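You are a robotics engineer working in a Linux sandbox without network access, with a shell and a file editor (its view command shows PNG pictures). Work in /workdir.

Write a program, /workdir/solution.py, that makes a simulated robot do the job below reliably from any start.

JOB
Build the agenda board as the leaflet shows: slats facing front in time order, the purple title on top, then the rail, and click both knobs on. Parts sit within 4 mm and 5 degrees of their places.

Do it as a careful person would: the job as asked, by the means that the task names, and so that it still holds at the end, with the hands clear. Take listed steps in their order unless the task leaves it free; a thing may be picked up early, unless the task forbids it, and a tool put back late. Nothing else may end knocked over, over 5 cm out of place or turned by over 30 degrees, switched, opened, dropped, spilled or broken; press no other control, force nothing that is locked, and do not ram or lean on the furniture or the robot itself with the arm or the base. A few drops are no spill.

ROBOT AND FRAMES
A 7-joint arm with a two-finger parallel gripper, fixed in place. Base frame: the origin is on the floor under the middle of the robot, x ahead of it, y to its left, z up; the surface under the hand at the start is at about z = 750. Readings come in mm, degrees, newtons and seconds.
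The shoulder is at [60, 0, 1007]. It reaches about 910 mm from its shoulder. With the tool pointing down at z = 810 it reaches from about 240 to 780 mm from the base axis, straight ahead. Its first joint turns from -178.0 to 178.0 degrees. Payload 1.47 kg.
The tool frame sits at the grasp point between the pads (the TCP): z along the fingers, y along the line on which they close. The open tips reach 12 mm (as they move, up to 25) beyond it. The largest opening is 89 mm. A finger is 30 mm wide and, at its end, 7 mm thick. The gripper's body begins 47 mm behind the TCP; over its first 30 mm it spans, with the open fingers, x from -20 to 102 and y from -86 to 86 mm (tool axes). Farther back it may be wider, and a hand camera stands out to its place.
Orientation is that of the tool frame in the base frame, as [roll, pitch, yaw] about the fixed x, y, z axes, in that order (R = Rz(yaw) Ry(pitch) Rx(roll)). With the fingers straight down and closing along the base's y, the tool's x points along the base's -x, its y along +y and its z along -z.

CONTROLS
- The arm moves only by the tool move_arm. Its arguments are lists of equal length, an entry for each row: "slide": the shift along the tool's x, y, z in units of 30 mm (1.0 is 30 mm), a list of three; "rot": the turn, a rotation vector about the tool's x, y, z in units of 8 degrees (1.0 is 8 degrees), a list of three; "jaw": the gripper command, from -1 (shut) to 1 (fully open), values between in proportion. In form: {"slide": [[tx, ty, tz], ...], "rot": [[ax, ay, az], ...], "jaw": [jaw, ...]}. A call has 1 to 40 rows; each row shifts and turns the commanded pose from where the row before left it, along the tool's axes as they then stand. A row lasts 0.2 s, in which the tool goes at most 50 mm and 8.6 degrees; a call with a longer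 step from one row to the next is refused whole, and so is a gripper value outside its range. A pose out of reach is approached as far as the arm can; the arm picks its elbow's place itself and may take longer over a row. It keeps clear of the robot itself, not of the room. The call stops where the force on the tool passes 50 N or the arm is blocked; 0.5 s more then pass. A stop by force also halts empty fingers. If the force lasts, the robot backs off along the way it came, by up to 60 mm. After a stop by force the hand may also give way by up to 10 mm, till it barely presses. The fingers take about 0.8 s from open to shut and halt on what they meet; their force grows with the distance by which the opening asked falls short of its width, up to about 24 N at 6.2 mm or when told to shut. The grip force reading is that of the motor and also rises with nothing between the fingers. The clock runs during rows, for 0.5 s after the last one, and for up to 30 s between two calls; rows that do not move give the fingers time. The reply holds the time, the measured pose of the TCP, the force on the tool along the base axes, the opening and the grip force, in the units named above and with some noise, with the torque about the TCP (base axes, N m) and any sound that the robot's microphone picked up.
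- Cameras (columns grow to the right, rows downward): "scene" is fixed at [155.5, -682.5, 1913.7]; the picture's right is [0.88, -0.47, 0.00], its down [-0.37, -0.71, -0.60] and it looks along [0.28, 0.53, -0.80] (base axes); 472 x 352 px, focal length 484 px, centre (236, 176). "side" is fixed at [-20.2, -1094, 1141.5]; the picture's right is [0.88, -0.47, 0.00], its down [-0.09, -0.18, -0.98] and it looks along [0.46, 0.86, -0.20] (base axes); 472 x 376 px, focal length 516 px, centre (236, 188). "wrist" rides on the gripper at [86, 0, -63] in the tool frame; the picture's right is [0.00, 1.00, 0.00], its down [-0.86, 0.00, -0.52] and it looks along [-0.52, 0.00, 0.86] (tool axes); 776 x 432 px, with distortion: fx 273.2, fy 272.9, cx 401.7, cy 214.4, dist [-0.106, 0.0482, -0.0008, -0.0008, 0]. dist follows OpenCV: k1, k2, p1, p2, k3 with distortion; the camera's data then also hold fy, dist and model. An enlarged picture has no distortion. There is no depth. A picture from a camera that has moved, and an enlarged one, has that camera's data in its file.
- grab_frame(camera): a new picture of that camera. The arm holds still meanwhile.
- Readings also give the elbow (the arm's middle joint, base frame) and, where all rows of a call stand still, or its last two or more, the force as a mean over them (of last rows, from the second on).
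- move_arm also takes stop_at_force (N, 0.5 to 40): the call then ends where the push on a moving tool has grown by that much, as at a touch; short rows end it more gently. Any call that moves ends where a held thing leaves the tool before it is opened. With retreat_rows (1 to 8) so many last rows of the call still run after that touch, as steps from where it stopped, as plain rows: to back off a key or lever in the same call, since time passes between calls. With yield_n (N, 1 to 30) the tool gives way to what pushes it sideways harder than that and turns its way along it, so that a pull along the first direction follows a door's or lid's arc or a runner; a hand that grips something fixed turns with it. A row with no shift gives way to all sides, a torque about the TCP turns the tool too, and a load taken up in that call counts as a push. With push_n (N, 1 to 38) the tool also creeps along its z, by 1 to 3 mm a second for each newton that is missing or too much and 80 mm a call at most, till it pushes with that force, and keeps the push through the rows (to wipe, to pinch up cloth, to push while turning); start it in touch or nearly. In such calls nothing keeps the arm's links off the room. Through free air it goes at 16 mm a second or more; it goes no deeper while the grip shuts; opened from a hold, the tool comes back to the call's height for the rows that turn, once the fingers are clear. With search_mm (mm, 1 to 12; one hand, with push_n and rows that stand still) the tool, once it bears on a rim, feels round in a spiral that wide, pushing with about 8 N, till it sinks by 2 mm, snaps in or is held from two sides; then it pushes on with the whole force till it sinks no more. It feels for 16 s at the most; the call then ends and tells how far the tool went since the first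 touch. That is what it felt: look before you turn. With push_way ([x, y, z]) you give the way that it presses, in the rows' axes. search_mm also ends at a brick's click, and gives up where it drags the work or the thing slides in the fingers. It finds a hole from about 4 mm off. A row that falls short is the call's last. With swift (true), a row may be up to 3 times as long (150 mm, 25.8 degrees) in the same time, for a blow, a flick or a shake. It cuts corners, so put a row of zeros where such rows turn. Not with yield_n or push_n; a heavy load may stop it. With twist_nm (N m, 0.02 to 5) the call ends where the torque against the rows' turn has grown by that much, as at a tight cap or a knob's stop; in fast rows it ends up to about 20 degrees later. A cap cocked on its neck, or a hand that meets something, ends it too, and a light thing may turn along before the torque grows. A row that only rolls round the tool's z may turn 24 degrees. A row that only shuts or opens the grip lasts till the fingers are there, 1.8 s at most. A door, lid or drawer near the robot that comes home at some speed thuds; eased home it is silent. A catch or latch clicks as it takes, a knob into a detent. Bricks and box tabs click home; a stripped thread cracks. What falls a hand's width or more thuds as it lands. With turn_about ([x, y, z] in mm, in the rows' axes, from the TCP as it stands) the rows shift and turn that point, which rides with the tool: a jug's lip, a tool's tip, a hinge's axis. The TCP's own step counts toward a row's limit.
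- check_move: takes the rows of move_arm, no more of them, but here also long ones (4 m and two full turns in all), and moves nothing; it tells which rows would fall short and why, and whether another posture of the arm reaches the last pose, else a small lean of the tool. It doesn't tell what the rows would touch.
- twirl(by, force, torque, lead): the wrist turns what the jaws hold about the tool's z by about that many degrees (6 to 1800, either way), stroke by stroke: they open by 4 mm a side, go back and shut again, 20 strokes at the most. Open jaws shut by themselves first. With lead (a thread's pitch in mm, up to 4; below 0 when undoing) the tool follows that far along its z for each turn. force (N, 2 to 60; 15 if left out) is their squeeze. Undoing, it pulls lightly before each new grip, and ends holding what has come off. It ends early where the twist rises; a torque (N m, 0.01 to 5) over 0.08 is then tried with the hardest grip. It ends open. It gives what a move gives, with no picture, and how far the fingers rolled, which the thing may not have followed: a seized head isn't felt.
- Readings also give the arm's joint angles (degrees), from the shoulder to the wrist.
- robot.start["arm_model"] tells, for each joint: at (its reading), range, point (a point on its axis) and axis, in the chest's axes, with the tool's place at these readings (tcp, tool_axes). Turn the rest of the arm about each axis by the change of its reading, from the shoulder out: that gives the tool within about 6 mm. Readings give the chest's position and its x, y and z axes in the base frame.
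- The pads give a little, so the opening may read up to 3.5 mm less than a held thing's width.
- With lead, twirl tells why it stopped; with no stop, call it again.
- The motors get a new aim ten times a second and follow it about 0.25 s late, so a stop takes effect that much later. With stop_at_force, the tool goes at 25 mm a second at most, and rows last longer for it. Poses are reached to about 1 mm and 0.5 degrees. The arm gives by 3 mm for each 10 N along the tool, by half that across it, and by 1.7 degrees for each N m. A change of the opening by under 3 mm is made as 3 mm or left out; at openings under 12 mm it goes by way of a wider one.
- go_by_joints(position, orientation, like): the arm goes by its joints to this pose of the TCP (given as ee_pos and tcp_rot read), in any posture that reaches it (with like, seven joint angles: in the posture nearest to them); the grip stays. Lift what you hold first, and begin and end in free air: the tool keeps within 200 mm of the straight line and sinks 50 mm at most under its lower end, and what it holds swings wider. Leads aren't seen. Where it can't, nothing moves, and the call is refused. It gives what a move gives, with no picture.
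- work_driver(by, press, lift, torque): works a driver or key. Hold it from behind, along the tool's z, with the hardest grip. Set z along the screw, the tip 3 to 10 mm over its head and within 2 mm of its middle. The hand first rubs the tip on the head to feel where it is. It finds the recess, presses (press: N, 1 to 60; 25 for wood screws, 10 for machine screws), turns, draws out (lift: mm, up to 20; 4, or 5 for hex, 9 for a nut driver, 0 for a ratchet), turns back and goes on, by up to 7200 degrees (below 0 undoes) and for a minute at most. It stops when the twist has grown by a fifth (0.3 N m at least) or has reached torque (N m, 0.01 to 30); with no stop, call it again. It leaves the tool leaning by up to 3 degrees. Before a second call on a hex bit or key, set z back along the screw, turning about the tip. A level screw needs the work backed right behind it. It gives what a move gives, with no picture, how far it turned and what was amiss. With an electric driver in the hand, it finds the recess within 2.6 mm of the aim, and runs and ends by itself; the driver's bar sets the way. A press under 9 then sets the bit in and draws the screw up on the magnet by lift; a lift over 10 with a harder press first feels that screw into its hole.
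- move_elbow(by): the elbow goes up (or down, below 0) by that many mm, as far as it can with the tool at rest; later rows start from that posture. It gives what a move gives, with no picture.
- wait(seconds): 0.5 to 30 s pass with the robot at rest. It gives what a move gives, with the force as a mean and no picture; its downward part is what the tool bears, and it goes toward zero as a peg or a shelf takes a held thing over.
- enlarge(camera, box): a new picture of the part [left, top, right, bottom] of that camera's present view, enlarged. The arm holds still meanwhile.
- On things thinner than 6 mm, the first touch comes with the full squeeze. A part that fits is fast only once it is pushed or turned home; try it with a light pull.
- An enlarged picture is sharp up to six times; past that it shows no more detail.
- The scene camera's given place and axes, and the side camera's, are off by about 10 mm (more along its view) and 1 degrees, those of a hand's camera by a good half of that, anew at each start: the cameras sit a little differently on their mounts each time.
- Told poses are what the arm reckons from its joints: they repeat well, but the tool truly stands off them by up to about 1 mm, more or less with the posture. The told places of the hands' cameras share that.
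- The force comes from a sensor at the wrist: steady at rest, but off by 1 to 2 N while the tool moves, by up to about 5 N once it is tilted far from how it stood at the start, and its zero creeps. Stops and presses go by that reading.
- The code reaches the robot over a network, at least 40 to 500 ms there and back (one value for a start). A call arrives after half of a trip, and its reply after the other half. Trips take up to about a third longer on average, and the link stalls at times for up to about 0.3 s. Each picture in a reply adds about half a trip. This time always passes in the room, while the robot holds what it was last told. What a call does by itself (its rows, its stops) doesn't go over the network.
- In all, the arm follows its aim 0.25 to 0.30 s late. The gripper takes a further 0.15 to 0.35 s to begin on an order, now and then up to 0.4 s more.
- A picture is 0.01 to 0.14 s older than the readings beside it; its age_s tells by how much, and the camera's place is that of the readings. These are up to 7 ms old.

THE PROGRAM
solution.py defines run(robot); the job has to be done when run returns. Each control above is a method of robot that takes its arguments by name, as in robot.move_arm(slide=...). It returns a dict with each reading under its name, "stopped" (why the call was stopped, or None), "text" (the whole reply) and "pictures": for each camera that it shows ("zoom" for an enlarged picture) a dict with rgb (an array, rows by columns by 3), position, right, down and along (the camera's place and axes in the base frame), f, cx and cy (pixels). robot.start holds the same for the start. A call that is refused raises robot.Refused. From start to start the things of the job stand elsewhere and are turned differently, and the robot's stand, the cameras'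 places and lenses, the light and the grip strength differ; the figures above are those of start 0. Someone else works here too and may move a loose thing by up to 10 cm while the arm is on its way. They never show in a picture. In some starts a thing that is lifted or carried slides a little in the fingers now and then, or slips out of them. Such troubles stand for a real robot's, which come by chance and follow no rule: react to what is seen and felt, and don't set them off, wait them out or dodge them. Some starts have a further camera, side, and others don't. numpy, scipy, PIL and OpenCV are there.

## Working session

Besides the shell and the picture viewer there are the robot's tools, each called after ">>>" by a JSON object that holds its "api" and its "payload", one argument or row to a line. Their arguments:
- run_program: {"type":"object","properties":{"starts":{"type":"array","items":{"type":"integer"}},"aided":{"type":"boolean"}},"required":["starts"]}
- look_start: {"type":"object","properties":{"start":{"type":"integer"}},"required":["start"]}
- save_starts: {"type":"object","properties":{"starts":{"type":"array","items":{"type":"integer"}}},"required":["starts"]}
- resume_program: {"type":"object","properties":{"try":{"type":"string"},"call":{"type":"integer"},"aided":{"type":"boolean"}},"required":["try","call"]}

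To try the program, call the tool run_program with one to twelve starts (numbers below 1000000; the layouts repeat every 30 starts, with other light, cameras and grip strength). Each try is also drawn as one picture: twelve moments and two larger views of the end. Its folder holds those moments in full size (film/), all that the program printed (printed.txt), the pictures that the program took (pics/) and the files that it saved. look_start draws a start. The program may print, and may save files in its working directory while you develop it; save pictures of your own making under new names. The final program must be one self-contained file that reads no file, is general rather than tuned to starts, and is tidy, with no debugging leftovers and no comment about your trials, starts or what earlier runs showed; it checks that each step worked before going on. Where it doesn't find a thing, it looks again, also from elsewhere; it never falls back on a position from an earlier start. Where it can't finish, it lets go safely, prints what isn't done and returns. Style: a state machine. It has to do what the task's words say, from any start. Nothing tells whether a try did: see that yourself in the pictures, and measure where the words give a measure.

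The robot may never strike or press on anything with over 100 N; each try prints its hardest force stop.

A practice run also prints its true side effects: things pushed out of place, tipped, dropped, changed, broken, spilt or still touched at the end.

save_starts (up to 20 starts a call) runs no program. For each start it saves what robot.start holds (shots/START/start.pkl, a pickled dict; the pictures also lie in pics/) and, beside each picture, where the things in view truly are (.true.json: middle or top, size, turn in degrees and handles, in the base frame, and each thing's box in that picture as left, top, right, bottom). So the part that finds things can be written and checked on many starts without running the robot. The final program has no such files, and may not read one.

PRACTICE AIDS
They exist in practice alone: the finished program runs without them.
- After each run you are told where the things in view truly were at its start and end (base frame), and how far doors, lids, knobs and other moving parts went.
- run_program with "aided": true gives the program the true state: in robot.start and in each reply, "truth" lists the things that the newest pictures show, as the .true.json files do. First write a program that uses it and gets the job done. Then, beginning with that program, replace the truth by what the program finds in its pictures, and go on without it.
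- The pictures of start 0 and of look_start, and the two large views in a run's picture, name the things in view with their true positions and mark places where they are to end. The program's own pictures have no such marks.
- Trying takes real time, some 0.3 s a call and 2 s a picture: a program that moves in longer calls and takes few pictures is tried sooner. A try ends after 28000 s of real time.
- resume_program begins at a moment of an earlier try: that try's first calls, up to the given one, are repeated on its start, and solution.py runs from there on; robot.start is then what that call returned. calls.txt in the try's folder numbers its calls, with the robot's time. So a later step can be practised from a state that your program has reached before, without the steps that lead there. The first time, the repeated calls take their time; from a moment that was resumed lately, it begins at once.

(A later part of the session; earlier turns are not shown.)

```bash
cd /workdir; for s in 160 162 163 165; do echo "--- $s"; grep -B14 'TROUBLE GAUGE' runs/043_start$s/log.txt | sed 's/ j\[.*\] e\[[^]]*\]//' | grep 'grasp\|#.*move' | cut -c1-200; done
```

```text
--- 160
  grasp [ 8.    0.   31.62] r[180. -20.   0.] lean 0 direct True
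   #123 221.2 move1  [461.2, -166.8, 1069.1] [179.8, -1.5, -22.8] F[0.2, 0.2, -0.1] w18.0  
   #124 225.3 move17  [419.1, -192.3, 814.6] [-179.9, -20.1, 89.8] F[0.2, 0.1, 0.1] w18.0  
   #126 227.7 move8 4 [419.2, -191.5, 780.4] [-180.0, -20.1, 89.8] F[0.2, -0.2, 0.1] w18.0  
   #127 229.0 move1  [419.3, -191.6, 781.4] [180.0, -20.1, 90.3] F[0.2, 0.0, 0.2] w5.2  
   #128 230.8 move7 12 [419.6, -191.5, 815.6] [179.9, -20.0, 90.4] F[0.4, 0.3, -0.1] w0.0  stopped in row 7: the held thing left the tool; the commanded pose is 
  grasp [ 8.    0.   31.62] r[180. -20.   0.] lean 0 direct True
   #169 329.1 move1  [353.0, 328.2, 1037.8] [180.0, -30.1, 48.1] F[0.0, 0.3, 0.3] w17.7  
   #170 333.7 move19  [501.8, 347.3, 821.3] [179.9, -20.2, -90.8] F[0.3, 0.4, 0.1] w17.7  
   #172 336.2 move8 4 [502.5, 348.7, 787.7] [179.9, -20.2, -90.7] F[0.0, 0.5, 0.1] w17.7  
   #173 337.7 move1  [502.5, 348.7, 787.7] [179.9, -20.2, -90.7] F[0.1, 0.4, 0.1] w5.2  
   #174 339.7 move7 12 [502.7, 348.1, 821.9] [179.9, -20.2, -90.7] F[0.1, 0.5, -0.3] w0.0  
--- 162
  grasp [ 8.    0.   31.62] r[180. -20.   0.] lean 0 direct True
   #128 260.0 move1  [395.2, 269.5, 1035.4] [179.8, -32.6, 38.8] F[0.0, 0.0, 0.8] w17.9  
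   #129 264.4 move18  [543.3, 290.7, 821.5] [179.8, -20.0, -88.7] F[-0.1, 0.2, 0.7] w17.9  
   #131 267.5 move8 4 [543.8, 293.8, 787.7] [179.8, -20.0, -89.0] F[-0.4, 0.0, 0.9] w17.9  
   #132 269.2 move1  [543.8, 293.8, 787.8] [179.8, -20.0, -89.0] F[-0.2, 0.2, 1.0] w4.8  
   #133 271.2 move7 12 [544.3, 293.7, 822.6] [179.9, -20.0, -89.0] F[-0.2, -0.2, 0.5] w0.0  stopped in row 7: the held thing left the tool; the commanded pose is 
  grasp [ 8.    0.   31.62] r[180. -20.   0.] lean 0 direct True
   #254 534.2 move1  [428.1, 275.8, 1035.3] [-179.7, -33.0, 36.5] F[-0.1, 0.1, 0.6] w17.6  
   #255 538.8 move18  [576.6, 291.6, 821.9] [179.9, -20.0, -89.2] F[0.3, 0.7, 0.6] w17.6  
   #257 541.7 move8 4 [577.7, 295.7, 787.8] [179.9, -20.1, -89.0] F[0.0, 0.3, 0.4] w17.6  
   #258 543.4 move1  [577.6, 295.7, 787.7] [179.9, -20.1, -88.9] F[-0.3, 0.1, 0.7] w4.8  
   #259 545.6 move7 12 [577.6, 295.8, 822.4] [-180.0, -20.0, -89.0] F[-0.2, 0.3, 0.4] w0.0  stopped in row 7: the held thing left the tool; the commanded pose is 
--- 163
  grasp [ 8.    0.   31.62] r[180. -20.   0.] lean 0 direct True
   #123 247.2 move1  [333.8, 372.6, 1036.5] [180.0, -29.2, 53.9] F[0.0, -0.9, 0.6] w18.4  
   #124 251.8 move19  [476.9, 407.9, 820.3] [-179.9, -20.0, -87.6] F[0.2, -0.2, 0.4] w18.4  
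   #126 254.8 move8 4 [477.5, 409.9, 787.0] [-179.9, -20.0, -87.5] F[0.4, -0.5, 0.4] w18.4  
   #127 256.2 move1  [477.6, 409.8, 786.8] [-179.9, -20.0, -87.5] F[0.4, -0.4, 0.5] w4.8  
   #128 258.5 move7 12 [477.3, 409.7, 821.3] [-179.9, -20.0, -87.5] F[0.3, -0.6, 0.2] w0.0  stopped in row 7: the held thing left the tool; the commanded pose is 
  grasp [ 8.    0.   31.62] r[180. -20.   0.] lean 0 direct True
   #145 316.9 move1  [331.5, 376.9, 1037.8] [-179.9, -29.1, 54.0] F[0.3, -0.8, 0.6] w18.0  
   #146 321.4 move19  [477.0, 409.6, 821.0] [180.0, -20.1, -87.7] F[0.0, 0.0, 0.5] w18.0  
   #147 323.0 move0  [477.4, 409.4, 821.9] [-179.9, -20.0, -87.6] F[0.4, -0.4, 0.4] w18.0  
   #149 325.8 move8 4 [476.9, 410.5, 787.0] [-180.0, -20.0, -87.6] F[0.4, -0.5, 0.4] w18.0  
   #150 327.4 move1  [477.0, 410.7, 787.2] [-179.9, -20.0, -87.5] F[0.6, -0.6, 0.3] w4.8  
   #151 329.4 move7 12 [476.9, 410.6, 821.8] [-179.9, -19.9, -87.6] F[0.4, -0.4, 0.3] w0.0  stopped in row 7: the held thing left the tool; the commanded pose is 
--- 165
  grasp [-8.    0.   31.62] r[180. -20. 180.] lean 0 direct True
   #124 239.3 move1  [425.2, 274.2, 1038.2] [-179.8, -31.2, 37.1] F[0.0, -0.5, 0.2] w17.9  
   #126 243.2 move8  [576.7, 296.1, 820.3] [180.0, -20.1, 83.2] F[-0.3, -0.2, 0.2] w17.9  
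   #128 246.0 move8 4 [577.2, 295.7, 787.8] [180.0, -20.1, 83.3] F[0.0, -0.4, 0.5] w17.9  
   #129 247.6 move1  [577.3, 295.5, 786.7] [180.0, -20.1, 83.3] F[-0.3, -0.1, 0.6] w4.7  
   #130 249.9 move7 12 [577.7, 296.2, 821.6] [180.0, -20.1, 83.3] F[-0.1, -0.2, 0.3] w0.0  stopped in row 7: the held thing left the tool; the commanded pose is 
```

```bash
cd /workdir; mkdir -p tmp/src_043; cp src/*.py tmp/src_043/; cat dev/scan.py; cd dev; timeout 100 python3 scan.py '043_*'
```

```text
# per run: low supports, big in-hand shifts, troubles, stops
import sys,glob,re
for pat in sys.argv[1:]:
  for f in sorted(glob.glob(f'/workdir/runs/{pat}/log.txt'),key=lambda f:int(re.findall(r'start(\d+)',f)[0])):
    st='';out=[];el=0;last=None
    for l in open(f):
        if l.startswith('=='): st=' '.join(l.split()[1:3])
        m=re.match(r'  (L\d+)_(\w+) sup ([\d.]+) d \[(.*?)\] r \[(.*?)\]',l)
        if m:
            d=[float(x) for x in m[4].split()]; r=[float(x) for x in m[5].split()]; s=st.split()[0]
            if float(m[3])<.6 and s not in('FIND','STUDY'): out.append(f'{st}:{m[1]}={m[3]}')
            elif s not in('FIND','STUDY') and (max(map(abs,d))>3.5 or max(map(abs,r))>3): out.append(f'{st}:{m[1]} d{[round(x) for x in d]} r{[round(x) for x in r]}'.replace(', ',','))
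        if l.startswith('!!'): out.append('!!'+l[10:].strip()[:44])
        if 'left the tool' in l or 'passed its limit' in l or 'blocked' in l or 'thud' in l: out.append(st+':'+l.split()[0]+l[l.rfind(']')+1:].rstrip()[:50])
        if ' move0 ' in l: el+=1
        if 'direct False' in l: out.append(st+' hop')
        if 'Traceback' in l: out.append('CRASH')
    print(f.split('/')[-2],f'elbow{el}',' | '.join(out[:22]))
043_start151 elbow6 GAUGE purple:L073=0.22 | GAUGE purple:L074 d[0,1,19] r[0,0,0] | GAUGE purple:L075=0.34
043_start154 elbow5 PICK knob:L090=0.00 | !!PICK the knob is no longer there | !!FIND the knob was not found | GAUGE knob:L110 d[0,1,5] r[0,0,0] | INSERT knob:L116=0.53
043_start160 elbow12 GAUGE post:L023=0.53 | GAUGE post:L024 d[0,-1,27] r[0,0,0] | GAUGE post:L025=0.52 | PLAN teal hop | PICK teal:#128  stopped in row 7: the held thing left the tool;  | !!GAUGE the teal slipped out | !!GAUGE the green slipped out | INSERT rail:L156 d[-1,0,3] r[0,3,0]
043_start161 elbow2 
043_start162 elbow7 PICK green:#133  stopped in row 7: the held thing left the tool;  | !!GAUGE the green slipped out | PICK purple:L099 d[-4,1,0] r[0,0,0] | PICK purple:#259  stopped in row 7: the held thing left the tool;  | !!GAUGE the purple slipped out
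043_start163 elbow8 PICK green:#128  stopped in row 7: the held thing left the tool;  | !!GAUGE the green slipped out | PICK green:#151  stopped in row 7: the held thing left the tool;  | !!GAUGE the green slipped out | PICK red:L111=0.58
043_start164 elbow5 PLAN teal hop | PICK knob:L106=0.00 | !!PICK the knob is no longer there | !!FIND the knob was not found
043_start165 elbow3 PICK green:#130  stopped in row 7: the held thing left the tool;  | !!GAUGE the green slipped out
043_start166 elbow14 PLAN green hop | PLAN orange hop | PICK knob:L098=0.00 | !!PICK the knob is no longer there | !!FIND the knob was not found
043_start167 elbow5 
043_start168 elbow4 PLAN teal hop | GAUGE teal:L041 d[0,-1,6] r[0,0,0] | PLAN red hop | INSERT knob:L108=0.37
043_start169 elbow9 
```

>>> {"api": "run_program", "payload": {
  "starts": [170,171,172,173,174,175,176,177,178,179,180,181]
}}

```text
start 170: the program ran to its end; ended at 607 s after 371 calls; force stops 0; side effects: none; picture: runs/044_start170/film.png
truly, at the start (base frame, mm): agenda plinth middle [619.0, 56.0, 768.0], turned 1.0 degrees; grooved post middle [691.0, -66.0, 864.0], turned -87.0 degrees; grooved post middle [695.0, -126.0, 864.0], turned 93.0 degrees; blue slat middle [642.0, 276.0, 768.0], turned -109.0 degrees; teal slat middle [738.0, 242.0, 768.0], turned -109.0 degrees; green slat middle [578.0, 298.0, 768.0], turned -109.0 degrees; yellow slat middle [674.0, 264.0, 768.0], turned -109.0 degrees; orange slat middle [545.0, 309.0, 768.0], turned -109.0 degrees; red slat middle [706.0, 253.0, 768.0], turned -109.0 degrees; purple slat middle [610.0, 287.0, 768.0], turned -109.0 degrees; top rail middle [545.0, -191.0, 768.0], turned -96.0 degrees; black knob middle [765.0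, -96.0, 763.0], turned 53.0 degrees; black knob middle [732.0, -248.0, 763.0], turned 62.0 degrees; slat rack middle [642.0, 276.0, 757.0], turned -109.0 degrees
truly, at the end (base frame, mm): agenda plinth middle [619.0, 56.0, 768.0], turned 1.0 degrees; grooved post middle [513.0, 55.0, 866.0], turned 1.0 degrees; grooved post middle [725.0, 57.0, 866.0], turned -179.0 degrees; blue slat middle [619.0, 56.0, 798.0], turned 1.0 degrees; teal slat middle [618.0, 56.0, 822.0], turned 1.0 degrees; green slat middle [619.0, 56.0, 846.0], turned 1.0 degrees; yellow slat middle [619.0, 56.0, 870.0], turned 1.0 degrees; orange slat middle [619.0, 56.0, 894.0], turned 1.0 degrees; red slat middle [619.0, 56.0, 918.0], turned 0.0 degrees; purple slat middle [619.0, 56.0, 942.0], turned 1.0 degrees; top rail middle [618.0, 55.0, 959.0], turned 0.0 degrees; black knob middle [509.0, 55.0, 976.0], turned 54.0 degrees; black knob middle [729.0, 57.0, 976.0], turned 78.0 degrees; rail rest middle [545.0, -191.0, 757.0], turned -96.0 degrees; post block middle [693.0, -96.0, 768.0], turned -87.0 degrees
FIND: the knob was not found
The agenda board is built.

start 171: the program ran to its end; ended at 555 s after 332 calls; force stops 0; side effects: none; picture: runs/044_start171/film.png
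truly, at the start (base frame, mm): agenda plinth middle [677.0, 113.0, 768.0], turned 165.0 degrees; grooved post middle [709.0, -90.0, 864.0], turned -111.0 degrees; grooved post middle [688.0, -146.0, 864.0], turned 69.0 degrees; blue slat middle [589.0, 363.0, 768.0], turned -96.0 degrees; teal slat middle [690.0, 352.0, 768.0], turned -96.0 degrees; green slat middle [521.0, 371.0, 768.0], turned -96.0 degrees; yellow slat middle [623.0, 359.0, 768.0], turned -96.0 degrees; orange slat middle [488.0, 374.0, 768.0], turned -96.0 degrees; red slat middle [657.0, 356.0, 768.0], turned -96.0 degrees; purple slat middle [555.0, 367.0, 768.0], turned -96.0 degrees; top rail middle [533.0, -108.0, 768.0], turned -120.0 degrees; black knob middle [797.0, -216.0, 763.0], turned -35.0 degrees; black knob middle [724.0, -296.0, 763.0], turned 26.0 degrees; slat rack middle [589.0, 363.0, 757.0], turned -96.0 degrees
truly, at the end (base frame, mm): agenda plinth middle [677.0, 113.0, 768.0], turned 165.0 degrees; grooved post middle [780.0, 86.0, 866.0], turned 165.0 degrees; grooved post middle [575.0, 140.0, 866.0], turned -15.0 degrees; blue slat middle [678.0, 113.0, 798.0], turned 165.0 degrees; teal slat middle [678.0, 113.0, 822.0], turned 165.0 degrees; green slat middle [677.0, 113.0, 846.0], turned 165.0 degrees; yellow slat middle [678.0, 113.0, 870.0], turned 165.0 degrees; orange slat middle [678.0, 113.0, 894.0], turned 165.0 degrees; red slat middle [678.0, 113.0, 918.0], turned 165.0 degrees; purple slat middle [677.0, 113.0, 942.0], turned 165.0 degrees; top rail middle [677.0, 113.0, 959.0], turned 165.0 degrees; black knob middle [571.0, 141.0, 976.0], turned -35.0 degrees; black knob middle [784.0, 85.0, 976.0], turned 56.0 degrees; slat rack middle [591.0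, 363.0, 757.0], turned -96.0 degrees; rail rest middle [533.0, -108.0, 757.0], turned -120.0 degrees
FIND: the knob was not found
The agenda board is built.

start 172: the program ran to its end; ended at 563 s after 326 calls; force stops 0; side effects: none; picture: runs/044_start172/film.png
truly, at the start (base frame, mm): agenda plinth middle [519.0, 154.0, 768.0], turned -8.0 degrees; grooved post middle [730.0, -67.0, 864.0], turned -54.0 degrees; grooved post middle [765.0, -116.0, 864.0], turned 126.0 degrees; blue slat middle [509.0, 392.0, 768.0], turned -126.0 degrees; teal slat middle [592.0, 332.0, 768.0], turned -126.0 degrees; green slat middle [454.0, 432.0, 768.0], turned -126.0 degrees; yellow slat middle [537.0, 372.0, 768.0], turned -126.0 degrees; orange slat middle [426.0, 452.0, 768.0], turned -126.0 degrees; red slat middle [564.0, 352.0, 768.0], turned -126.0 degrees; purple slat middle [481.0, 412.0, 768.0], turned -126.0 degrees; top rail middle [557.0, -78.0, 768.0], turned -91.0 degrees; black knob middle [617.0, -205.0, 763.0], turned 88.0 degrees; black knob middle [662.0, -216.0, 763.0], turned -179.0 degrees; slat rack middle [509.0, 392.0, 757.0], turned -126.0 degrees; rail rest middle [557.0, -78.0, 757.0], turned -91.0 degrees
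truly, at the end (base frame, mm): agenda plinth middle [519.0, 154.0, 768.0], turned -8.0 degrees; grooved post middle [414.0, 169.0, 866.0], turned -8.0 degrees; grooved post middle [624.0, 139.0, 866.0], turned 172.0 degrees; blue slat middle [520.0, 154.0, 798.0], turned -8.0 degrees; teal slat middle [520.0, 153.0, 822.0], turned -8.0 degrees; green slat middle [519.0, 154.0, 846.0], turned -8.0 degrees; yellow slat middle [520.0, 154.0, 870.0], turned -8.0 degrees; orange slat middle [520.0, 153.0, 894.0], turned -8.0 degrees; red slat middle [520.0, 154.0, 918.0], turned -9.0 degrees; purple slat middle [520.0, 154.0, 942.0], turned -9.0 degrees; top rail middle [520.0, 155.0, 959.0], turned -8.0 degrees; black knob middle [411.0, 170.0, 976.0], turned 139.0 degrees; black knob middle [628.0, 138.0, 976.0], turned -172.0 degrees; rail rest middle [557.0, -78.0, 757.0], turned -91.0 degrees; slat rack middle [509.0, 392.0, 757.0], turned -126.0 degrees
The agenda board is built.

start 173: the program ran to its end; ended at 1125 s after 460 calls; force stops 0; side effects: none; picture: runs/044_start173/film.png
truly, at the start (base frame, mm): agenda plinth middle [545.0, 135.0, 768.0], turned 147.0 degrees; grooved post middle [653.0, -46.0, 864.0], turned -121.0 degrees; grooved post middle [622.0, -98.0, 864.0], turned 59.0 degrees; blue slat middle [521.0, 437.0, 768.0], turned -93.0 degrees; teal slat middle [623.0, 432.0, 768.0], turned -93.0 degrees; green slat middle [454.0, 441.0, 768.0], turned -93.0 degrees; yellow slat middle [555.0, 436.0, 768.0], turned -93.0 degrees; orange slat middle [420.0, 442.0, 768.0], turned -93.0 degrees; red slat middle [589.0, 434.0, 768.0], turned -93.0 degrees; purple slat middle [488.0, 439.0, 768.0], turned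 -93.0 degrees; top rail middle [510.0, -189.0, 768.0], turned -84.0 degrees; black knob middle [621.0, -215.0, 763.0], turned 104.0 degrees; black knob middle [580.0, -266.0, 763.0], turned 171.0 degrees; slat rack middle [521.0, 437.0, 757.0], turned -93.0 degrees
truly, at the end (base frame, mm): agenda plinth middle [545.0, 135.0, 768.0], turned 147.0 degrees; grooved post middle [634.0, 77.0, 866.0], turned 146.0 degrees; grooved post middle [456.0, 193.0, 866.0], turned -33.0 degrees; blue slat middle [545.0, 135.0, 798.0], turned 147.0 degrees; teal slat middle [546.0, 135.0, 822.0], turned 147.0 degrees; green slat middle [546.0, 135.0, 846.0], turned 147.0 degrees; yellow slat middle [546.0, 135.0, 870.0], turned 147.0 degrees; orange slat middle [545.0, 135.0, 894.0], turned 146.0 degrees; red slat middle [546.0, 135.0, 918.0], turned 146.0 degrees; purple slat middle [545.0, 135.0, 942.0], turned 146.0 degrees; top rail middle [545.0, 135.0, 959.0], turned -33.0 degrees; black knob middle [637.0, 74.0, 976.0], turned 86.0 degrees; black knob middle [453.0, 196.0, 976.0], turned 137.0 degrees; slat rack middle [523.0, 437.0, 757.0], turned -93.0 degrees
CARRY: the arm was stopped on its way
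solution.py:1499: UserWarning: Gimbal lock detected. Setting third angle to zero since it is not possible to uniquely determine all angles.
  at, _ = locate(pictures, shape, at, span, sigma, others, shape.centre(at), tones)
solution.py:1527: UserWarning: Gimbal lock detected. Setting third angle to zero since it is not possible to uniquely determine all angles.
  return np.mean([locate([view], shape, at, (1, 1, 0, 0, 0, 0), (1, 1, 0.5, 0, 0, 0), others,
FIND: the post was not found
GAUGE: the green slipped out
GAUGE: the orange slipped out
The agenda board is built.

start 174: the program ran to its end; ended at 585 s after 332 calls; force stops 0; side effects: none; picture: runs/044_start174/film.png
truly, at the start (base frame, mm): agenda plinth middle [443.0, 36.0, 768.0], turned -108.0 degrees; grooved post middle [621.0, -41.0, 864.0], turned -61.0 degrees; grooved post middle [651.0, -94.0, 864.0], turned 119.0 degrees; blue slat middle [482.0, 328.0, 768.0], turned -94.0 degrees; teal slat middle [584.0, 321.0, 768.0], turned -94.0 degrees; green slat middle [414.0, 333.0, 768.0], turned -94.0 degrees; yellow slat middle [516.0, 326.0, 768.0], turned -94.0 degrees; orange slat middle [380.0, 336.0, 768.0], turned -94.0 degrees; red slat middle [550.0, 323.0, 768.0], turned -94.0 degrees; purple slat middle [448.0, 331.0, 768.0], turned -94.0 degrees; top rail middle [477.0, -298.0, 768.0], turned -77.0 degrees; black knob middle [610.0, -276.0, 763.0], turned 85.0 degrees; black knob middle [615.0, -326.0, 763.0], turned 119.0 degrees; rail rest middle [477.0, -298.0, 757.0], turned -77.0 degrees; post block middle [636.0, -68.0, 768.0], turned -61.0 degrees
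truly, at the end (base frame, mm): agenda plinth middle [443.0, 36.0, 768.0], turned -108.0 degrees; grooved post middle [410.0, -65.0, 866.0], turned 72.0 degrees; grooved post middle [474.0, 137.0, 866.0], turned -108.0 degrees; blue slat middle [443.0, 36.0, 798.0], turned -108.0 degrees; teal slat middle [443.0, 35.0, 822.0], turned -108.0 degrees; green slat middle [442.0, 36.0, 846.0], turned -108.0 degrees; yellow slat middle [442.0, 35.0, 870.0], turned -108.0 degrees; orange slat middle [443.0, 37.0, 894.0], turned -107.0 degrees; red slat middle [443.0, 36.0, 918.0], turned -108.0 degrees; purple slat middle [442.0, 36.0, 942.0], turned -107.0 degrees; top rail middle [443.0, 35.0, 959.0], turned 72.0 degrees; black knob middle [409.0, -69.0, 976.0], turned -172.0 degrees; black knob middle [476.0, 141.0, 976.0], turned 117.0 degrees; post block middle [636.0, -68.0, 768.0], turned -61.0 degrees; rail rest middle [477.0, -298.0, 757.0], turned -77.0 degrees
The agenda board is built.

start 175: the program ran to its end; ended at 1030 s after 502 calls; force stops 0; side effects: none; picture: runs/044_start175/film.png
truly, at the start (base frame, mm): agenda plinth middle [476.0, 178.0, 768.0], turned 152.0 degrees; grooved post middle [674.0, -88.0, 864.0], turned -122.0 degrees; grooved post middle [642.0, -138.0, 864.0], turned 58.0 degrees; blue slat middle [592.0, 417.0, 768.0], turned -87.0 degrees; teal slat middle [694.0, 422.0, 768.0], turned -87.0 degrees; green slat middle [524.0, 414.0, 768.0], turned -87.0 degrees; yellow slat middle [626.0, 419.0, 768.0], turned -87.0 degrees; orange slat middle [490.0, 412.0, 768.0], turned -87.0 degrees; red slat middle [660.0, 421.0, 768.0], turned -87.0 degrees; purple slat middle [558.0, 416.0, 768.0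], turned -87.0 degrees; top rail middle [489.0, -109.0, 768.0], turned -106.0 degrees; black knob middle [565.0, -161.0, 763.0], turned -90.0 degrees; black knob middle [605.0, -208.0, 763.0], turned 89.0 degrees; slat rack middle [592.0, 417.0, 757.0], turned -87.0 degrees
truly, at the end (base frame, mm): agenda plinth middle [476.0, 178.0, 768.0], turned 152.0 degrees; grooved post middle [569.0, 128.0, 866.0], turned 152.0 degrees; grooved post middle [382.0, 228.0, 866.0], turned -28.0 degrees; blue slat middle [475.0, 178.0, 798.0], turned 152.0 degrees; teal slat middle [475.0, 178.0, 822.0], turned 152.0 degrees; green slat middle [475.0, 178.0, 846.0], turned 152.0 degrees; yellow slat middle [475.0, 178.0, 870.0], turned 152.0 degrees; orange slat middle [475.0, 178.0, 894.0], turned 152.0 degrees; red slat middle [476.0, 178.0, 918.0], turned 152.0 degrees; purple slat middle [476.0, 178.0, 942.0], turned 152.0 degrees; top rail middle [475.0, 178.0, 959.0], turned 152.0 degrees; black knob middle [378.0, 230.0, 976.0], turned -147.0 degrees; black knob middle [573.0, 126.0, 976.0], turned 1.0 degrees; slat rack middle [594.0, 418.0, 757.0], turned -87.0 degrees
GAUGE: the teal slipped out
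FIND: the teal was not found
PICK: the fingers missed the teal
PICK: the knob is no longer there
FIND: the knob was not found
The agenda board is built.

start 176: the program ran to its end; ended at 537 s after 321 calls; force stops 0; side effects: none; picture: runs/044_start176/film.png
truly, at the start (base frame, mm): agenda plinth middle [566.0, 76.0, 768.0], turned 151.0 degrees; grooved post middle [648.0, -136.0, 864.0], turned -113.0 degrees; grooved post middle [625.0, -191.0, 864.0], turned 67.0 degrees; blue slat middle [562.0, 329.0, 768.0], turned -79.0 degrees; teal slat middle [662.0, 349.0, 768.0], turned -79.0 degrees; green slat middle [495.0, 316.0, 768.0], turned -79.0 degrees; yellow slat middle [595.0, 336.0, 768.0], turned -79.0 degrees; orange slat middle [462.0, 309.0, 768.0], turned -79.0 degrees; red slat middle [629.0, 342.0, 768.0], turned -79.0 degrees; purple slat middle [529.0, 322.0, 768.0], turned -79.0 degrees; top rail middle [419.0, -217.0, 768.0], turned -73.0 degrees; black knob middle [773.0, -251.0, 763.0], turned 106.0 degrees; black knob middle [561.0, -303.0, 763.0], turned 89.0 degrees; slat rack middle [562.0, 329.0, 757.0], turned -79.0 degrees
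truly, at the end (base frame, mm): agenda plinth middle [566.0, 76.0, 768.0], turned 151.0 degrees; grooved post middle [658.0, 24.0, 866.0], turned 151.0 degrees; grooved post middle [473.0, 128.0, 866.0], turned -29.0 degrees; blue slat middle [567.0, 76.0, 798.0], turned 151.0 degrees; teal slat middle [566.0, 76.0, 822.0], turned 151.0 degrees; green slat middle [566.0, 76.0, 846.0], turned 151.0 degrees; yellow slat middle [566.0, 76.0, 870.0], turned 151.0 degrees; orange slat middle [567.0, 75.0, 894.0], turned 151.0 degrees; red slat middle [566.0, 76.0, 918.0], turned 150.0 degrees; purple slat middle [566.0, 76.0, 942.0], turned 151.0 degrees; top rail middle [566.0, 77.0, 959.0], turned -29.0 degrees; black knob middle [662.0, 22.0, 976.0], turned 91.0 degrees; black knob middle [470.0, 130.0, 976.0], turned 89.0 degrees; slat rack middle [562.0, 329.0, 757.0], turned -79.0 degrees
The agenda board is built.

start 177: the program ran to its end; ended at 521 s after 328 calls; force stops 0; side effects: none; picture: runs/044_start177/film.png
truly, at the start (base frame, mm): agenda plinth middle [555.0, 60.0, 768.0], turned -8.0 degrees; grooved post middle [743.0, -77.0, 864.0], turned -56.0 degrees; grooved post middle [777.0, -127.0, 864.0], turned 124.0 degrees; blue slat middle [544.0, 285.0, 768.0], turned -66.0 degrees; teal slat middle [638.0, 325.0, 768.0], turned -66.0 degrees; green slat middle [482.0, 258.0, 768.0], turned -66.0 degrees; yellow slat middle [576.0, 298.0, 768.0], turned -66.0 degrees; orange slat middle [451.0, 244.0, 768.0], turned -66.0 degrees; red slat middle [607.0, 312.0, 768.0], turned -66.0 degrees; purple slat middle [513.0, 271.0, 768.0], turned -66.0 degrees; top rail middle [404.0, -160.0, 768.0], turned -69.0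 degrees; black knob middle [589.0, -232.0, 763.0], turned 115.0 degrees; black knob middle [645.0, -232.0, 763.0], turned -170.0 degrees; rail rest middle [404.0, -160.0, 757.0], turned -69.0 degrees; red plug middle [598.0, -385.0, 756.0], turned -90.0 degrees; post block middle [760.0, -102.0, 768.0], turned -56.0 degrees
truly, at the end (base frame, mm): agenda plinth middle [555.0, 60.0, 768.0], turned -8.0 degrees; grooved post middle [450.0, 76.0, 866.0], turned -8.0 degrees; grooved post middle [659.0, 45.0, 866.0], turned 172.0 degrees; blue slat middle [554.0, 60.0, 798.0], turned -8.0 degrees; teal slat middle [555.0, 60.0, 822.0], turned -8.0 degrees; green slat middle [555.0, 60.0, 846.0], turned -8.0 degrees; yellow slat middle [555.0, 60.0, 870.0], turned -8.0 degrees; orange slat middle [555.0, 60.0, 894.0], turned -8.0 degrees; red slat middle [555.0, 60.0, 918.0], turned -8.0 degrees; purple slat middle [555.0, 60.0, 942.0], turned -8.0 degrees; top rail middle [554.0, 60.0, 959.0], turned -8.0 degrees; black knob middle [446.0, 76.0, 976.0], turned 137.0 degrees; black knob middle [663.0, 44.0, 976.0], turned -163.0 degrees; rail rest middle [404.0, -160.0, 757.0], turned -69.0 degrees; slat rack middle [543.0, 284.0, 757.0], turned -66.0 degrees
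The agenda board is built.

start 178: the program ran to its end; ended at 679 s after 372 calls; force stops 0; side effects: none; picture: runs/044_start178/film.png
truly, at the start (base frame, mm): agenda plinth middle [577.0, -18.0, 768.0], turned -169.0 degrees; grooved post middle [798.0, -166.0, 864.0], turned -93.0 degrees; grooved post middle [795.0, -226.0, 864.0], turned 87.0 degrees; blue slat middle [643.0, 214.0, 768.0], turned -78.0 degrees; teal slat middle [743.0, 234.0, 768.0], turned -78.0 degrees; green slat middle [576.0, 200.0, 768.0], turned -78.0 degrees; yellow slat middle [676.0, 221.0, 768.0], turned -78.0 degrees; orange slat middle [543.0, 193.0, 768.0], turned -78.0 degrees; red slat middle [709.0, 227.0, 768.0], turned -78.0 degrees; purple slat middle [609.0, 207.0, 768.0], turned -78.0 degrees; top rail middle [502.0, -345.0, 768.0], turned -71.0 degrees; black knob middle [695.0, -432.0, 763.0], turned 57.0 degrees; black knob middle [620.0, -395.0, 763.0], turned -61.0 degrees; rail rest middle [502.0, -345.0, 757.0], turned -71.0 degrees
truly, at the end (base frame, mm): agenda plinth middle [577.0, -18.0, 768.0], turned -169.0 degrees; grooved post middle [681.0, 3.0, 866.0], turned -168.0 degrees; grooved post middle [473.0, -38.0, 866.0], turned 12.0 degrees; blue slat middle [578.0, -18.0, 798.0], turned -169.0 degrees; teal slat middle [578.0, -17.0, 822.0], turned -169.0 degrees; green slat middle [578.0, -17.0, 846.0], turned -169.0 degrees; yellow slat middle [577.0, -17.0, 870.0], turned -169.0 degrees; orange slat middle [577.0, -17.0, 894.0], turned -169.0 degrees; red slat middle [578.0, -18.0, 918.0], turned -169.0 degrees; purple slat middle [578.0, -18.0, 942.0], turned -169.0 degrees; top rail middle [577.0, -17.0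, 959.0], turned 11.0 degrees; black knob middle [686.0, 4.0, 976.0], turned 98.0 degrees; black knob middle [468.0, -39.0, 976.0], turned -20.0 degrees; slat rack middle [644.0, 214.0, 757.0], turned -78.0 degrees
CARRY: the arm was stopped on its way
The agenda board is built.

start 179: the program ran to its end; ended at 711 s after 353 calls; force stops 0; side effects: none; picture: runs/044_start179/film.png
truly, at the start (base frame, mm): agenda plinth middle [516.0, 20.0, 768.0], turned -93.0 degrees; grooved post middle [695.0, -174.0, 864.0], turned -61.0 degrees; grooved post middle [723.0, -226.0, 864.0], turned 119.0 degrees; blue slat middle [559.0, 344.0, 768.0], turned -78.0 degrees; teal slat middle [658.0, 365.0, 768.0], turned -78.0 degrees; green slat middle [492.0, 330.0, 768.0], turned -78.0 degrees; yellow slat middle [592.0, 351.0, 768.0], turned -78.0 degrees; orange slat middle [459.0, 323.0, 768.0], turned -78.0 degrees; red slat middle [625.0, 358.0, 768.0], turned -78.0 degrees; purple slat middle [525.0, 337.0, 768.0], turned -78.0 degrees; top rail middle [498.0, -273.0, 768.0], turned -98.0 degrees; black knob middle [569.0, -265.0, 763.0], turned 12.0 degrees; black knob middle [571.0, -336.0, 763.0], turned 101.0 degrees; slat rack middle [559.0, 344.0, 757.0], turned -78.0 degrees; rail rest middle [498.0, -273.0, 757.0], turned -98.0 degrees
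truly, at the end (base frame, mm): agenda plinth middle [516.0, 20.0, 768.0], turned -93.0 degrees; grooved post middle [521.0, 126.0, 866.0], turned -93.0 degrees; grooved post middle [510.0, -86.0, 866.0], turned 87.0 degrees; blue slat middle [516.0, 19.0, 798.0], turned -93.0 degrees; teal slat middle [516.0, 20.0, 822.0], turned -93.0 degrees; green slat middle [516.0, 20.0, 846.0], turned -93.0 degrees; yellow slat middle [516.0, 21.0, 870.0], turned -93.0 degrees; orange slat middle [516.0, 20.0, 894.0], turned -93.0 degrees; red slat middle [515.0, 21.0, 918.0], turned -93.0 degrees; purple slat middle [515.0, 20.0, 942.0], turned -93.0 degrees; top rail middle [515.0, 20.0, 959.0], turned 87.0 degrees; black knob middle [522.0, 130.0, 976.0], turned 130.0 degrees; black knob middle [510.0, -90.0, 976.0], turned 38.0 degrees; rail rest middle [498.0, -273.0, 757.0], turned -98.0 degrees; post block middle [709.0, -200.0, 768.0], turned -61.0 degrees
FIND: the orange was not found
The agenda board is built.

start 180: the program ran to its end; ended at 734 s after 395 calls; force stops 0; side effects: none; picture: runs/044_start180/film.png
truly, at the start (base frame, mm): agenda plinth middle [499.0, 106.0, 768.0], turned 172.0 degrees; grooved post middle [617.0, -57.0, 864.0], turned -113.0 degrees; grooved post middle [593.0, -112.0, 864.0], turned 67.0 degrees; blue slat middle [540.0, 316.0, 768.0], turned -82.0 degrees; teal slat middle [641.0, 332.0, 768.0], turned -82.0 degrees; green slat middle [473.0, 306.0, 768.0], turned -82.0 degrees; yellow slat middle [574.0, 321.0, 768.0], turned -82.0 degrees; orange slat middle [439.0, 301.0, 768.0], turned -82.0 degrees; red slat middle [607.0, 326.0, 768.0], turned -82.0 degrees; purple slat middle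 [507.0, 311.0, 768.0], turned -82.0 degrees; top rail middle [523.0, -277.0, 768.0], turned -62.0 degrees; black knob middle [746.0, -295.0, 763.0], turned 177.0 degrees; black knob middle [702.0, -355.0, 763.0], turned -126.0 degrees; slat rack middle [540.0, 316.0, 757.0], turned -82.0 degrees
truly, at the end (base frame, mm): agenda plinth middle [499.0, 106.0, 768.0], turned 172.0 degrees; grooved post middle [604.0, 92.0, 866.0], turned 172.0 degrees; grooved post middle [394.0, 120.0, 866.0], turned -8.0 degrees; blue slat middle [500.0, 106.0, 798.0], turned 172.0 degrees; teal slat middle [499.0, 106.0, 822.0], turned 172.0 degrees; green slat middle [500.0, 106.0, 846.0], turned 172.0 degrees; yellow slat middle [500.0, 106.0, 870.0], turned 172.0 degrees; orange slat middle [499.0, 106.0, 894.0], turned 172.0 degrees; red slat middle [499.0, 106.0, 918.0], turned 172.0 degrees; purple slat middle [499.0, 106.0, 942.0], turned 172.0 degrees; top rail middle [498.0, 105.0, 959.0], turned -8.0 degrees; black knob middle [390.0, 120.0, 976.0], turned -160.0 degrees; black knob middle [608.0, 91.0, 976.0], turned -104.0 degrees; slat rack middle [539.0, 316.0, 757.0], turned -82.0 degrees
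CARRY: the arm was stopped on its way
The agenda board is built.

start 181: the program ran to its end; ended at 617 s after 340 calls; force stops 0; side effects: none; picture: runs/044_start181/film.png
truly, at the start (base frame, mm): agenda plinth middle [528.0, 186.0, 768.0], turned 175.0 degrees; grooved post middle [723.0, -6.0, 864.0], turned -123.0 degrees; grooved post middle [690.0, -56.0, 864.0], turned 57.0 degrees; blue slat middle [534.0, 413.0, 768.0], turned -58.0 degrees; teal slat middle [620.0, 467.0, 768.0], turned -58.0 degrees; green slat middle [477.0, 377.0, 768.0], turned -58.0 degrees; yellow slat middle [563.0, 431.0, 768.0], turned -58.0 degrees; orange slat middle [448.0, 359.0, 768.0], turned -58.0 degrees; red slat middle [592.0, 449.0, 768.0], turned -58.0 degrees; purple slat middle [505.0, 395.0, 768.0], turned -58.0 degrees; top rail middle [495.0, -158.0, 768.0], turned -108.0 degrees; black knob middle [593.0, -48.0, 763.0], turned 88.0 degrees; black knob middle [777.0, -173.0, 763.0], turned 104.0 degrees; post block middle [707.0, -31.0, 768.0], turned -123.0 degrees; rail rest middle [495.0, -158.0, 757.0], turned -108.0 degrees; slat rack middle [534.0, 413.0, 757.0], turned -58.0 degrees
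truly, at the end (base frame, mm): agenda plinth middle [528.0, 186.0, 768.0], turned 175.0 degrees; grooved post middle [634.0, 177.0, 866.0], turned 175.0 degrees; grooved post middle [423.0, 195.0, 866.0], turned -5.0 degrees; blue slat middle [529.0, 186.0, 798.0], turned 175.0 degrees; teal slat middle [529.0, 186.0, 822.0], turned 175.0 degrees; green slat middle [528.0, 186.0, 846.0], turned 175.0 degrees; yellow slat middle [528.0, 186.0, 870.0], turned 175.0 degrees; orange slat middle [529.0, 186.0, 894.0], turned 175.0 degrees; red slat middle [529.0, 185.0, 918.0], turned 175.0 degrees; purple slat middle [529.0, 185.0, 942.0], turned 175.0 degrees; top rail middle [527.0, 185.0, 959.0], turned -5.0 degrees; black knob middle [638.0, 176.0, 976.0], turned 83.0 degrees; black knob middle [419.0, 195.0, 976.0], turned 114.0 degrees; slat rack middle [533.0, 412.0, 757.0], turned -58.0 degrees
FIND: the knob was not found
The agenda board is built.
```

```bash
cd /workdir/dev; timeout 60 python3 sm.py 044_start173 "post" 8 | cut -c1-500 | head -5; timeout 60 python3 sm.py 044_start175 "teal" 30 | cut -c1-400 | head -14; for s in 179 170 171 181; do echo "-- $s"; grep 'spot orange\|spot black' ../runs/044_start$s/log.txt | cut -c1-120; done
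```

```text
 surv stud find L009=0.88@620,-99,756 t0 pick gaug carr inse rele chec
 find pick gaug carr !the arm was stopped on its way! surv find L024=0.94@457,439,756 t0 !the post was not found!
 surv find L427=1.00@490,438,756 t0 pick gaug carr inse rele chec
 find orie find L484=0.98@522,435,756 t0 pick gaug carr inse rele chec
 find L491=0.71@624,430,756 t0 pick gaug carr inse rele chec find L498=0.77@454,438,756 t0 pick gaug !the green slipped out!
 find L009=0.86@641,-139,756 t0 pick gaug carr inse rele chec
 find pick gaug carr inse rele chec find orie find L033=0.98@593,417,756 t0 pick gaug carr inse rele chec
 find L040=0.72@695,423,756 t0 pick gaug !the teal slipped out!
 surv find L043=1.00@627,418,756 t0 pick gaug set_ gaug find L074=1.00@476,178,750 t0 !the teal was not found!
 surv find L198=1.00@476,178,749 t0 pick !the fingers missed the teal!
 find L250=0.80@451,88,757 t108 pick gaug set_ gaug find L271=1.00@476,178,750 t0 pick gaug carr inse rele chec
 find L304=0.72@525,413,756 t0 pick gaug carr inse rele chec find L311=0.93@627,420,756 t0 pick gaug carr inse rele chec
 find L320=0.98@491,412,755 t0 pick gaug carr inse rele chec find L327=0.98@661,421,755 t0 pick gaug carr inse rele chec
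 find L334=0.98@560,416,755 t0 pick gaug carr inse rele chec find L343=1.00@569,128,758 t0 pick gaug carr inse rele chec
 find L352=0.75@606,-208,750 t0 pick gaug carr inse rele chec
 find L364=0.75@566,-162,750 t0 pick !the knob is no longer there!
 find L368=0.32@784,-375,750 t0 !the knob was not found! surv
 find L369=0.77@620,-216,750 t0 pick gaug carr inse rele chec fini
-- 179
  spot black (568,-331,0) (568,-262,0) (661,-460,0) (478,155,0) (568,149,0) 2.5s
  spot orange (619,342,103) (637,263,103) (600,421,103) (460,320,103) (842,287,80) 9.8s
  spot black (568,-265,0) (571,-337,0) (547,-112,0) (664,-463,0) (799,14,0) 1.0s
  spot orange (458,322,100) (444,402,100) (473,242,97) (730,-224,117) (692,-152,117) 3.1s
-- 170
  spot black (727,-247,0) (664,-367,0) (658,-454,0) (508,-1,0) (658,-562,0) 0.9s
  spot orange (544,300,72) (518,223,72) (569,377,72) (655,336,160) (595,454,72) 8.5s
  spot black (766,-100,0) (772,-580,0) (493,8,0) (799,-523,0) (745,11,0) 0.6s
-- 171
  spot black (730,-298,0) (715,-364,0) (709,-568,0) (718,-514,0) (790,38,0) 2.1s
  spot orange (485,356,83) (475,276,83) (633,423,175) (566,254,175) (645,338,86) 9.4s
  spot black (799,-211,0) (712,-367,0) (823,-580,0) (541,101,0) (856,-370,0) 0.9s
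-- 181
  spot black (592,-52,0) (664,-316,0) (874,107,0) (829,116,0) (661,-517,0) 2.1s
  spot orange (454,344,120) (495,273,117) (415,415,123) (592,434,123) (573,307,32) 9.2s
  spot black (784,-175,0) (667,-517,0) (799,-463,0) (400,146,0) (799,-331,0) 0.4s
```

```bash
cd /workdir/dev; awk '/TROUBLE CARRY/{f=1} /== PLAN post/{if(f)exit} f' ../runs/044_start173/log.txt | grep -v '#' | grep -v 'POST sup 0\.[0-5]' | cut -c1-170 | head -60; grep -B3 'TROUBLE CARRY' ../runs/044_start173/log.txt | cut -c1-250
```

```text
!! TROUBLE CARRY the arm was stopped on its way
== RECOVER post call 53 real 174
== SURVEY post call 55 real 176
  route [array([ 521., -305., 1164.])] 0.0s
  route [array([ 357.,   26., 1163.])] 0.0s
  route [array([ 523.,  370., 1165.])] 0.0s
  spot metal (463,-49,0) (472,-118,0) (466,-73,0) (622,209,0) (637,86,0) 0.3s
  spot metal (507,-162,97) (514,-246,95) (497,-82,97) (425,176,57) (532,-5,158) 2.3s
  spot wood (633,-74,52) (615,-122,104) (678,-53,104) (662,-124,146) (584,-49,125) 1.5s
  spot metal (509,-188,97) (499,-85,95) (521,-290,97) (522,431,88) (627,430,88) 2.6s
  spot black (580,-271,0) (622,-220,0) (799,-526,0) (769,-580,0) (622,23,0) 0.4s
  spot blue (523,434,86) (517,353,86) (528,515,86) (751,235,80) (765,315,80) 1.6s
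  spot teal (625,430,86) (630,511,86) (619,349,86) (758,241,83) (636,591,86) 1.6s
  spot green (456,433,86) (451,352,86) (455,520,92) (445,271,86) (450,602,97) 2.5s
  spot yellow (555,423,86) (549,342,86) (561,504,86) (533,262,77) (562,585,89) 2.6s
  spot orange (423,435,86) (418,354,86) (429,516,86) (620,-118,60) (660,-48,60) 1.8s
  spot red (588,423,86) (594,504,86) (599,-377,169) (519,-361,169) (576,293,80) 1.8s
  spot purple (490,436,86) (484,356,86) (492,517,89) (478,275,86) (483,603,97) 1.7s
== FIND post call 62 real 206
  route [array([ 414.,   82., 1045.])] 0.0s
  route [array([ 466.,  -41., 1059.])] 0.0s
  L022_SLAT sup 0.00 d [0. 0. 0.] r [ 0.  0. -0.] at [522.61 434.07 756.  ] r[  0.     0.   -94.06] 0.0s
  L023_SLAT sup 0.00 d [0. 0. 0.] r [ 0.  0. -0.] at [624.57 429.85 756.  ] r[  0.     0.   -94.06] 0.0s
  L024_SLAT sup 0.94 d [-6.02  0.14  0.01] r [-0.11 -0.    0.22] at [456.89 438.75 756.01] r[ -0.11  -0.   -93.84] 0.1s
  L025_SLAT sup 0.00 d [0. 0. 0.] r [ 0.  0. -0.] at [554.89 422.76 756.  ] r[  0.     0.   -94.06] 0.0s
  L026_SLAT sup 0.90 d [-4.95 -0.88 -0.02] r [-0.21  0.01  0.3 ] at [422.87 440.1  755.98] r[ -0.21   0.01 -93.75] 0.2s
  L027_SLAT sup 0.00 d [0. 0. 0.] r [ 0.  0. -0.] at [588.02 423.42 756.  ] r[  0.     0.   -94.06] 0.0s
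  L028_SLAT sup 0.00 d [0. 0. 0.] r [ 0.  0. -0.] at [489.7 436.4 756. ] r[  0.     0.   -94.06] 0.0s
  route [array([ 399.,   26., 1050.])] 0.0s
  route [array([ 396., -108., 1055.])] 0.0s
  L049_SLAT sup 0.00 d [0. 0. 0.] r [ 0.  0. -0.] at [522.61 434.07 756.  ] r[  0.     0.   -94.06] 0.0s
  L050_SLAT sup 0.00 d [0. 0. 0.] r [ 0.  0. -0.] at [624.57 429.85 756.  ] r[  0.     0.   -94.06] 0.0s
  L051_SLAT sup 0.00 d [0. 0. 0.] r [ 0.  0. -0.] at [456.35 432.75 756.  ] r[  0.     0.   -94.06] 0.0s
  L052_SLAT sup 0.00 d [0. 0. 0.] r [ 0.  0. -0.] at [554.89 422.76 756.  ] r[  0.     0.   -94.06] 0.0s
  L053_SLAT sup 0.00 d [0. 0. 0.] r [ 0.  0. -0.] at [423.44 435.09 756.  ] r[  0.     0.   -94.06] 0.0s
  L054_SLAT sup 0.00 d [0. 0. 0.] r [ 0.  0. -0.] at [588.02 423.42 756.  ] r[  0.     0.   -94.06] 0.0s
  L055_SLAT sup 0.00 d [0. 0. 0.] r [ 0.  0. -0.] at [489.7 436.4 756. ] r[  0.     0.   -94.06] 0.0s
  route [array([ 412.,  -33., 1047.])] 0.0s
  route [array([ 406., -167., 1057.])] 0.0s
  L076_SLAT sup 0.00 d [0. 0. 0.] r [ 0.  0. -0.] at [522.61 434.07 756.  ] r[  0.     0.   -94.06] 0.0s
  L077_SLAT sup 0.00 d [0. 0. 0.] r [ 0.  0. -0.] at [624.57 429.85 756.  ] r[  0.     0.   -94.06] 0.0s
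  L078_SLAT sup 0.00 d [0. 0. 0.] r [ 0.  0. -0.] at [456.35 432.75 756.  ] r[  0.     0.   -94.06] 0.0s
  L079_SLAT sup 0.00 d [0. 0. 0.] r [ 0.  0. -0.] at [554.89 422.76 756.  ] r[  0.     0.   -94.06] 0.0s
  L080_SLAT sup 0.00 d [0. 0. 0.] r [ 0.  0. -0.] at [423.44 435.09 756.  ] r[  0.     0.   -94.06] 0.0s
  L081_SLAT sup 0.00 d [0. 0. 0.] r [ 0.  0. -0.] at [588.02 423.42 756.  ] r[  0.     0.   -94.06] 0.0s
  L082_SLAT sup 0.00 d [0. 0. 0.] r [ 0.  0. -0.] at [489.7 436.4 756. ] r[  0.     0.   -94.06] 0.0s
  route [array([ 403.,    6., 1049.])] 0.1s
  route [array([ 400., -128., 1056.])] 0.0s
  L103_SLAT sup 0.00 d [0. 0. 0.] r [ 0.  0. -0.] at [522.61 434.07 756.  ] r[  0.     0.   -94.06] 0.0s
  L104_SLAT sup 0.00 d [0. 0. 0.] r [ 0.  0. -0.] at [624.57 429.85 756.  ] r[  0.     0.   -94.06] 0.0s
  L105_SLAT sup 0.00 d [0. 0. 0.] r [ 0.  0. -0.] at [456.35 432.75 756.  ] r[  0.     0.   -94.06] 0.0s
  L106_SLAT sup 0.00 d [0. 0. 0.] r [ 0.  0. -0.] at [554.89 422.76 756.  ] r[  0.     0.   -94.06] 0.0s
  L107_SLAT sup 0.00 d [0. 0. 0.] r [ 0.  0. -0.] at [423.44 435.09 756.  ] r[  0.     0.   -94.06] 0.0s
  L108_SLAT sup 0.00 d [0. 0. 0.] r [ 0.  0. -0.] at [588.02 423.42 756.  ] r[  0.     0.   -94.06] 0.0s
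  L109_SLAT sup 0.00 d [0. 0. 0.] r [ 0.  0. -0.] at [489.7 436.4 756. ] r[  0.     0.   -94.06] 0.0s
  route [array([ 386., -153., 1039.])] 0.0s
  route [array([ 512., -130., 1062.])] 0.1s
  L130_SLAT sup 0.00 d [0. 0. 0.] r [ 0.  0. -0.] at [522.61 434.07 756.  ] r[  0.     0.   -94.06] 0.0s
  L131_SLAT sup 0.00 d [0. 0. 0.] r [ 0.  0. -0.] at [624.57 429.85 756.  ] r[  0.     0.   -94.06] 0.0s
  L132_SLAT sup 0.00 d [0. 0. 0.] r [ 0.  0. -0.] at [456.35 432.75 756.  ] r[  0.     0.   -94.06] 0.0s
  route [array([ 572.,  -51., 1031.]), array([376., 161., 998.])] 0.0s
   #52 116.6 move3  [572.5, -49.6, 1030.6] [179.9, -10.0, 58.7] F[-0.2, 0.2, -1.4] w17.9 j[15, 4, -25, 103, 12, 70, -73] e[132, -4, 1296]  
   #53 118.3 move12  [504.4, 23.6, 1018.8] [179.8, -10.2, 26.7] F[0.1, -0.1, -0.5] w0.0 j[18, -14, -16, 125, 0, 59, -24] e[44, -20, 1304]  stopped in row 5: the held thing left the tool; the commanded pose is 
!! TROUBLE CARRY the arm was stopped on its way
```

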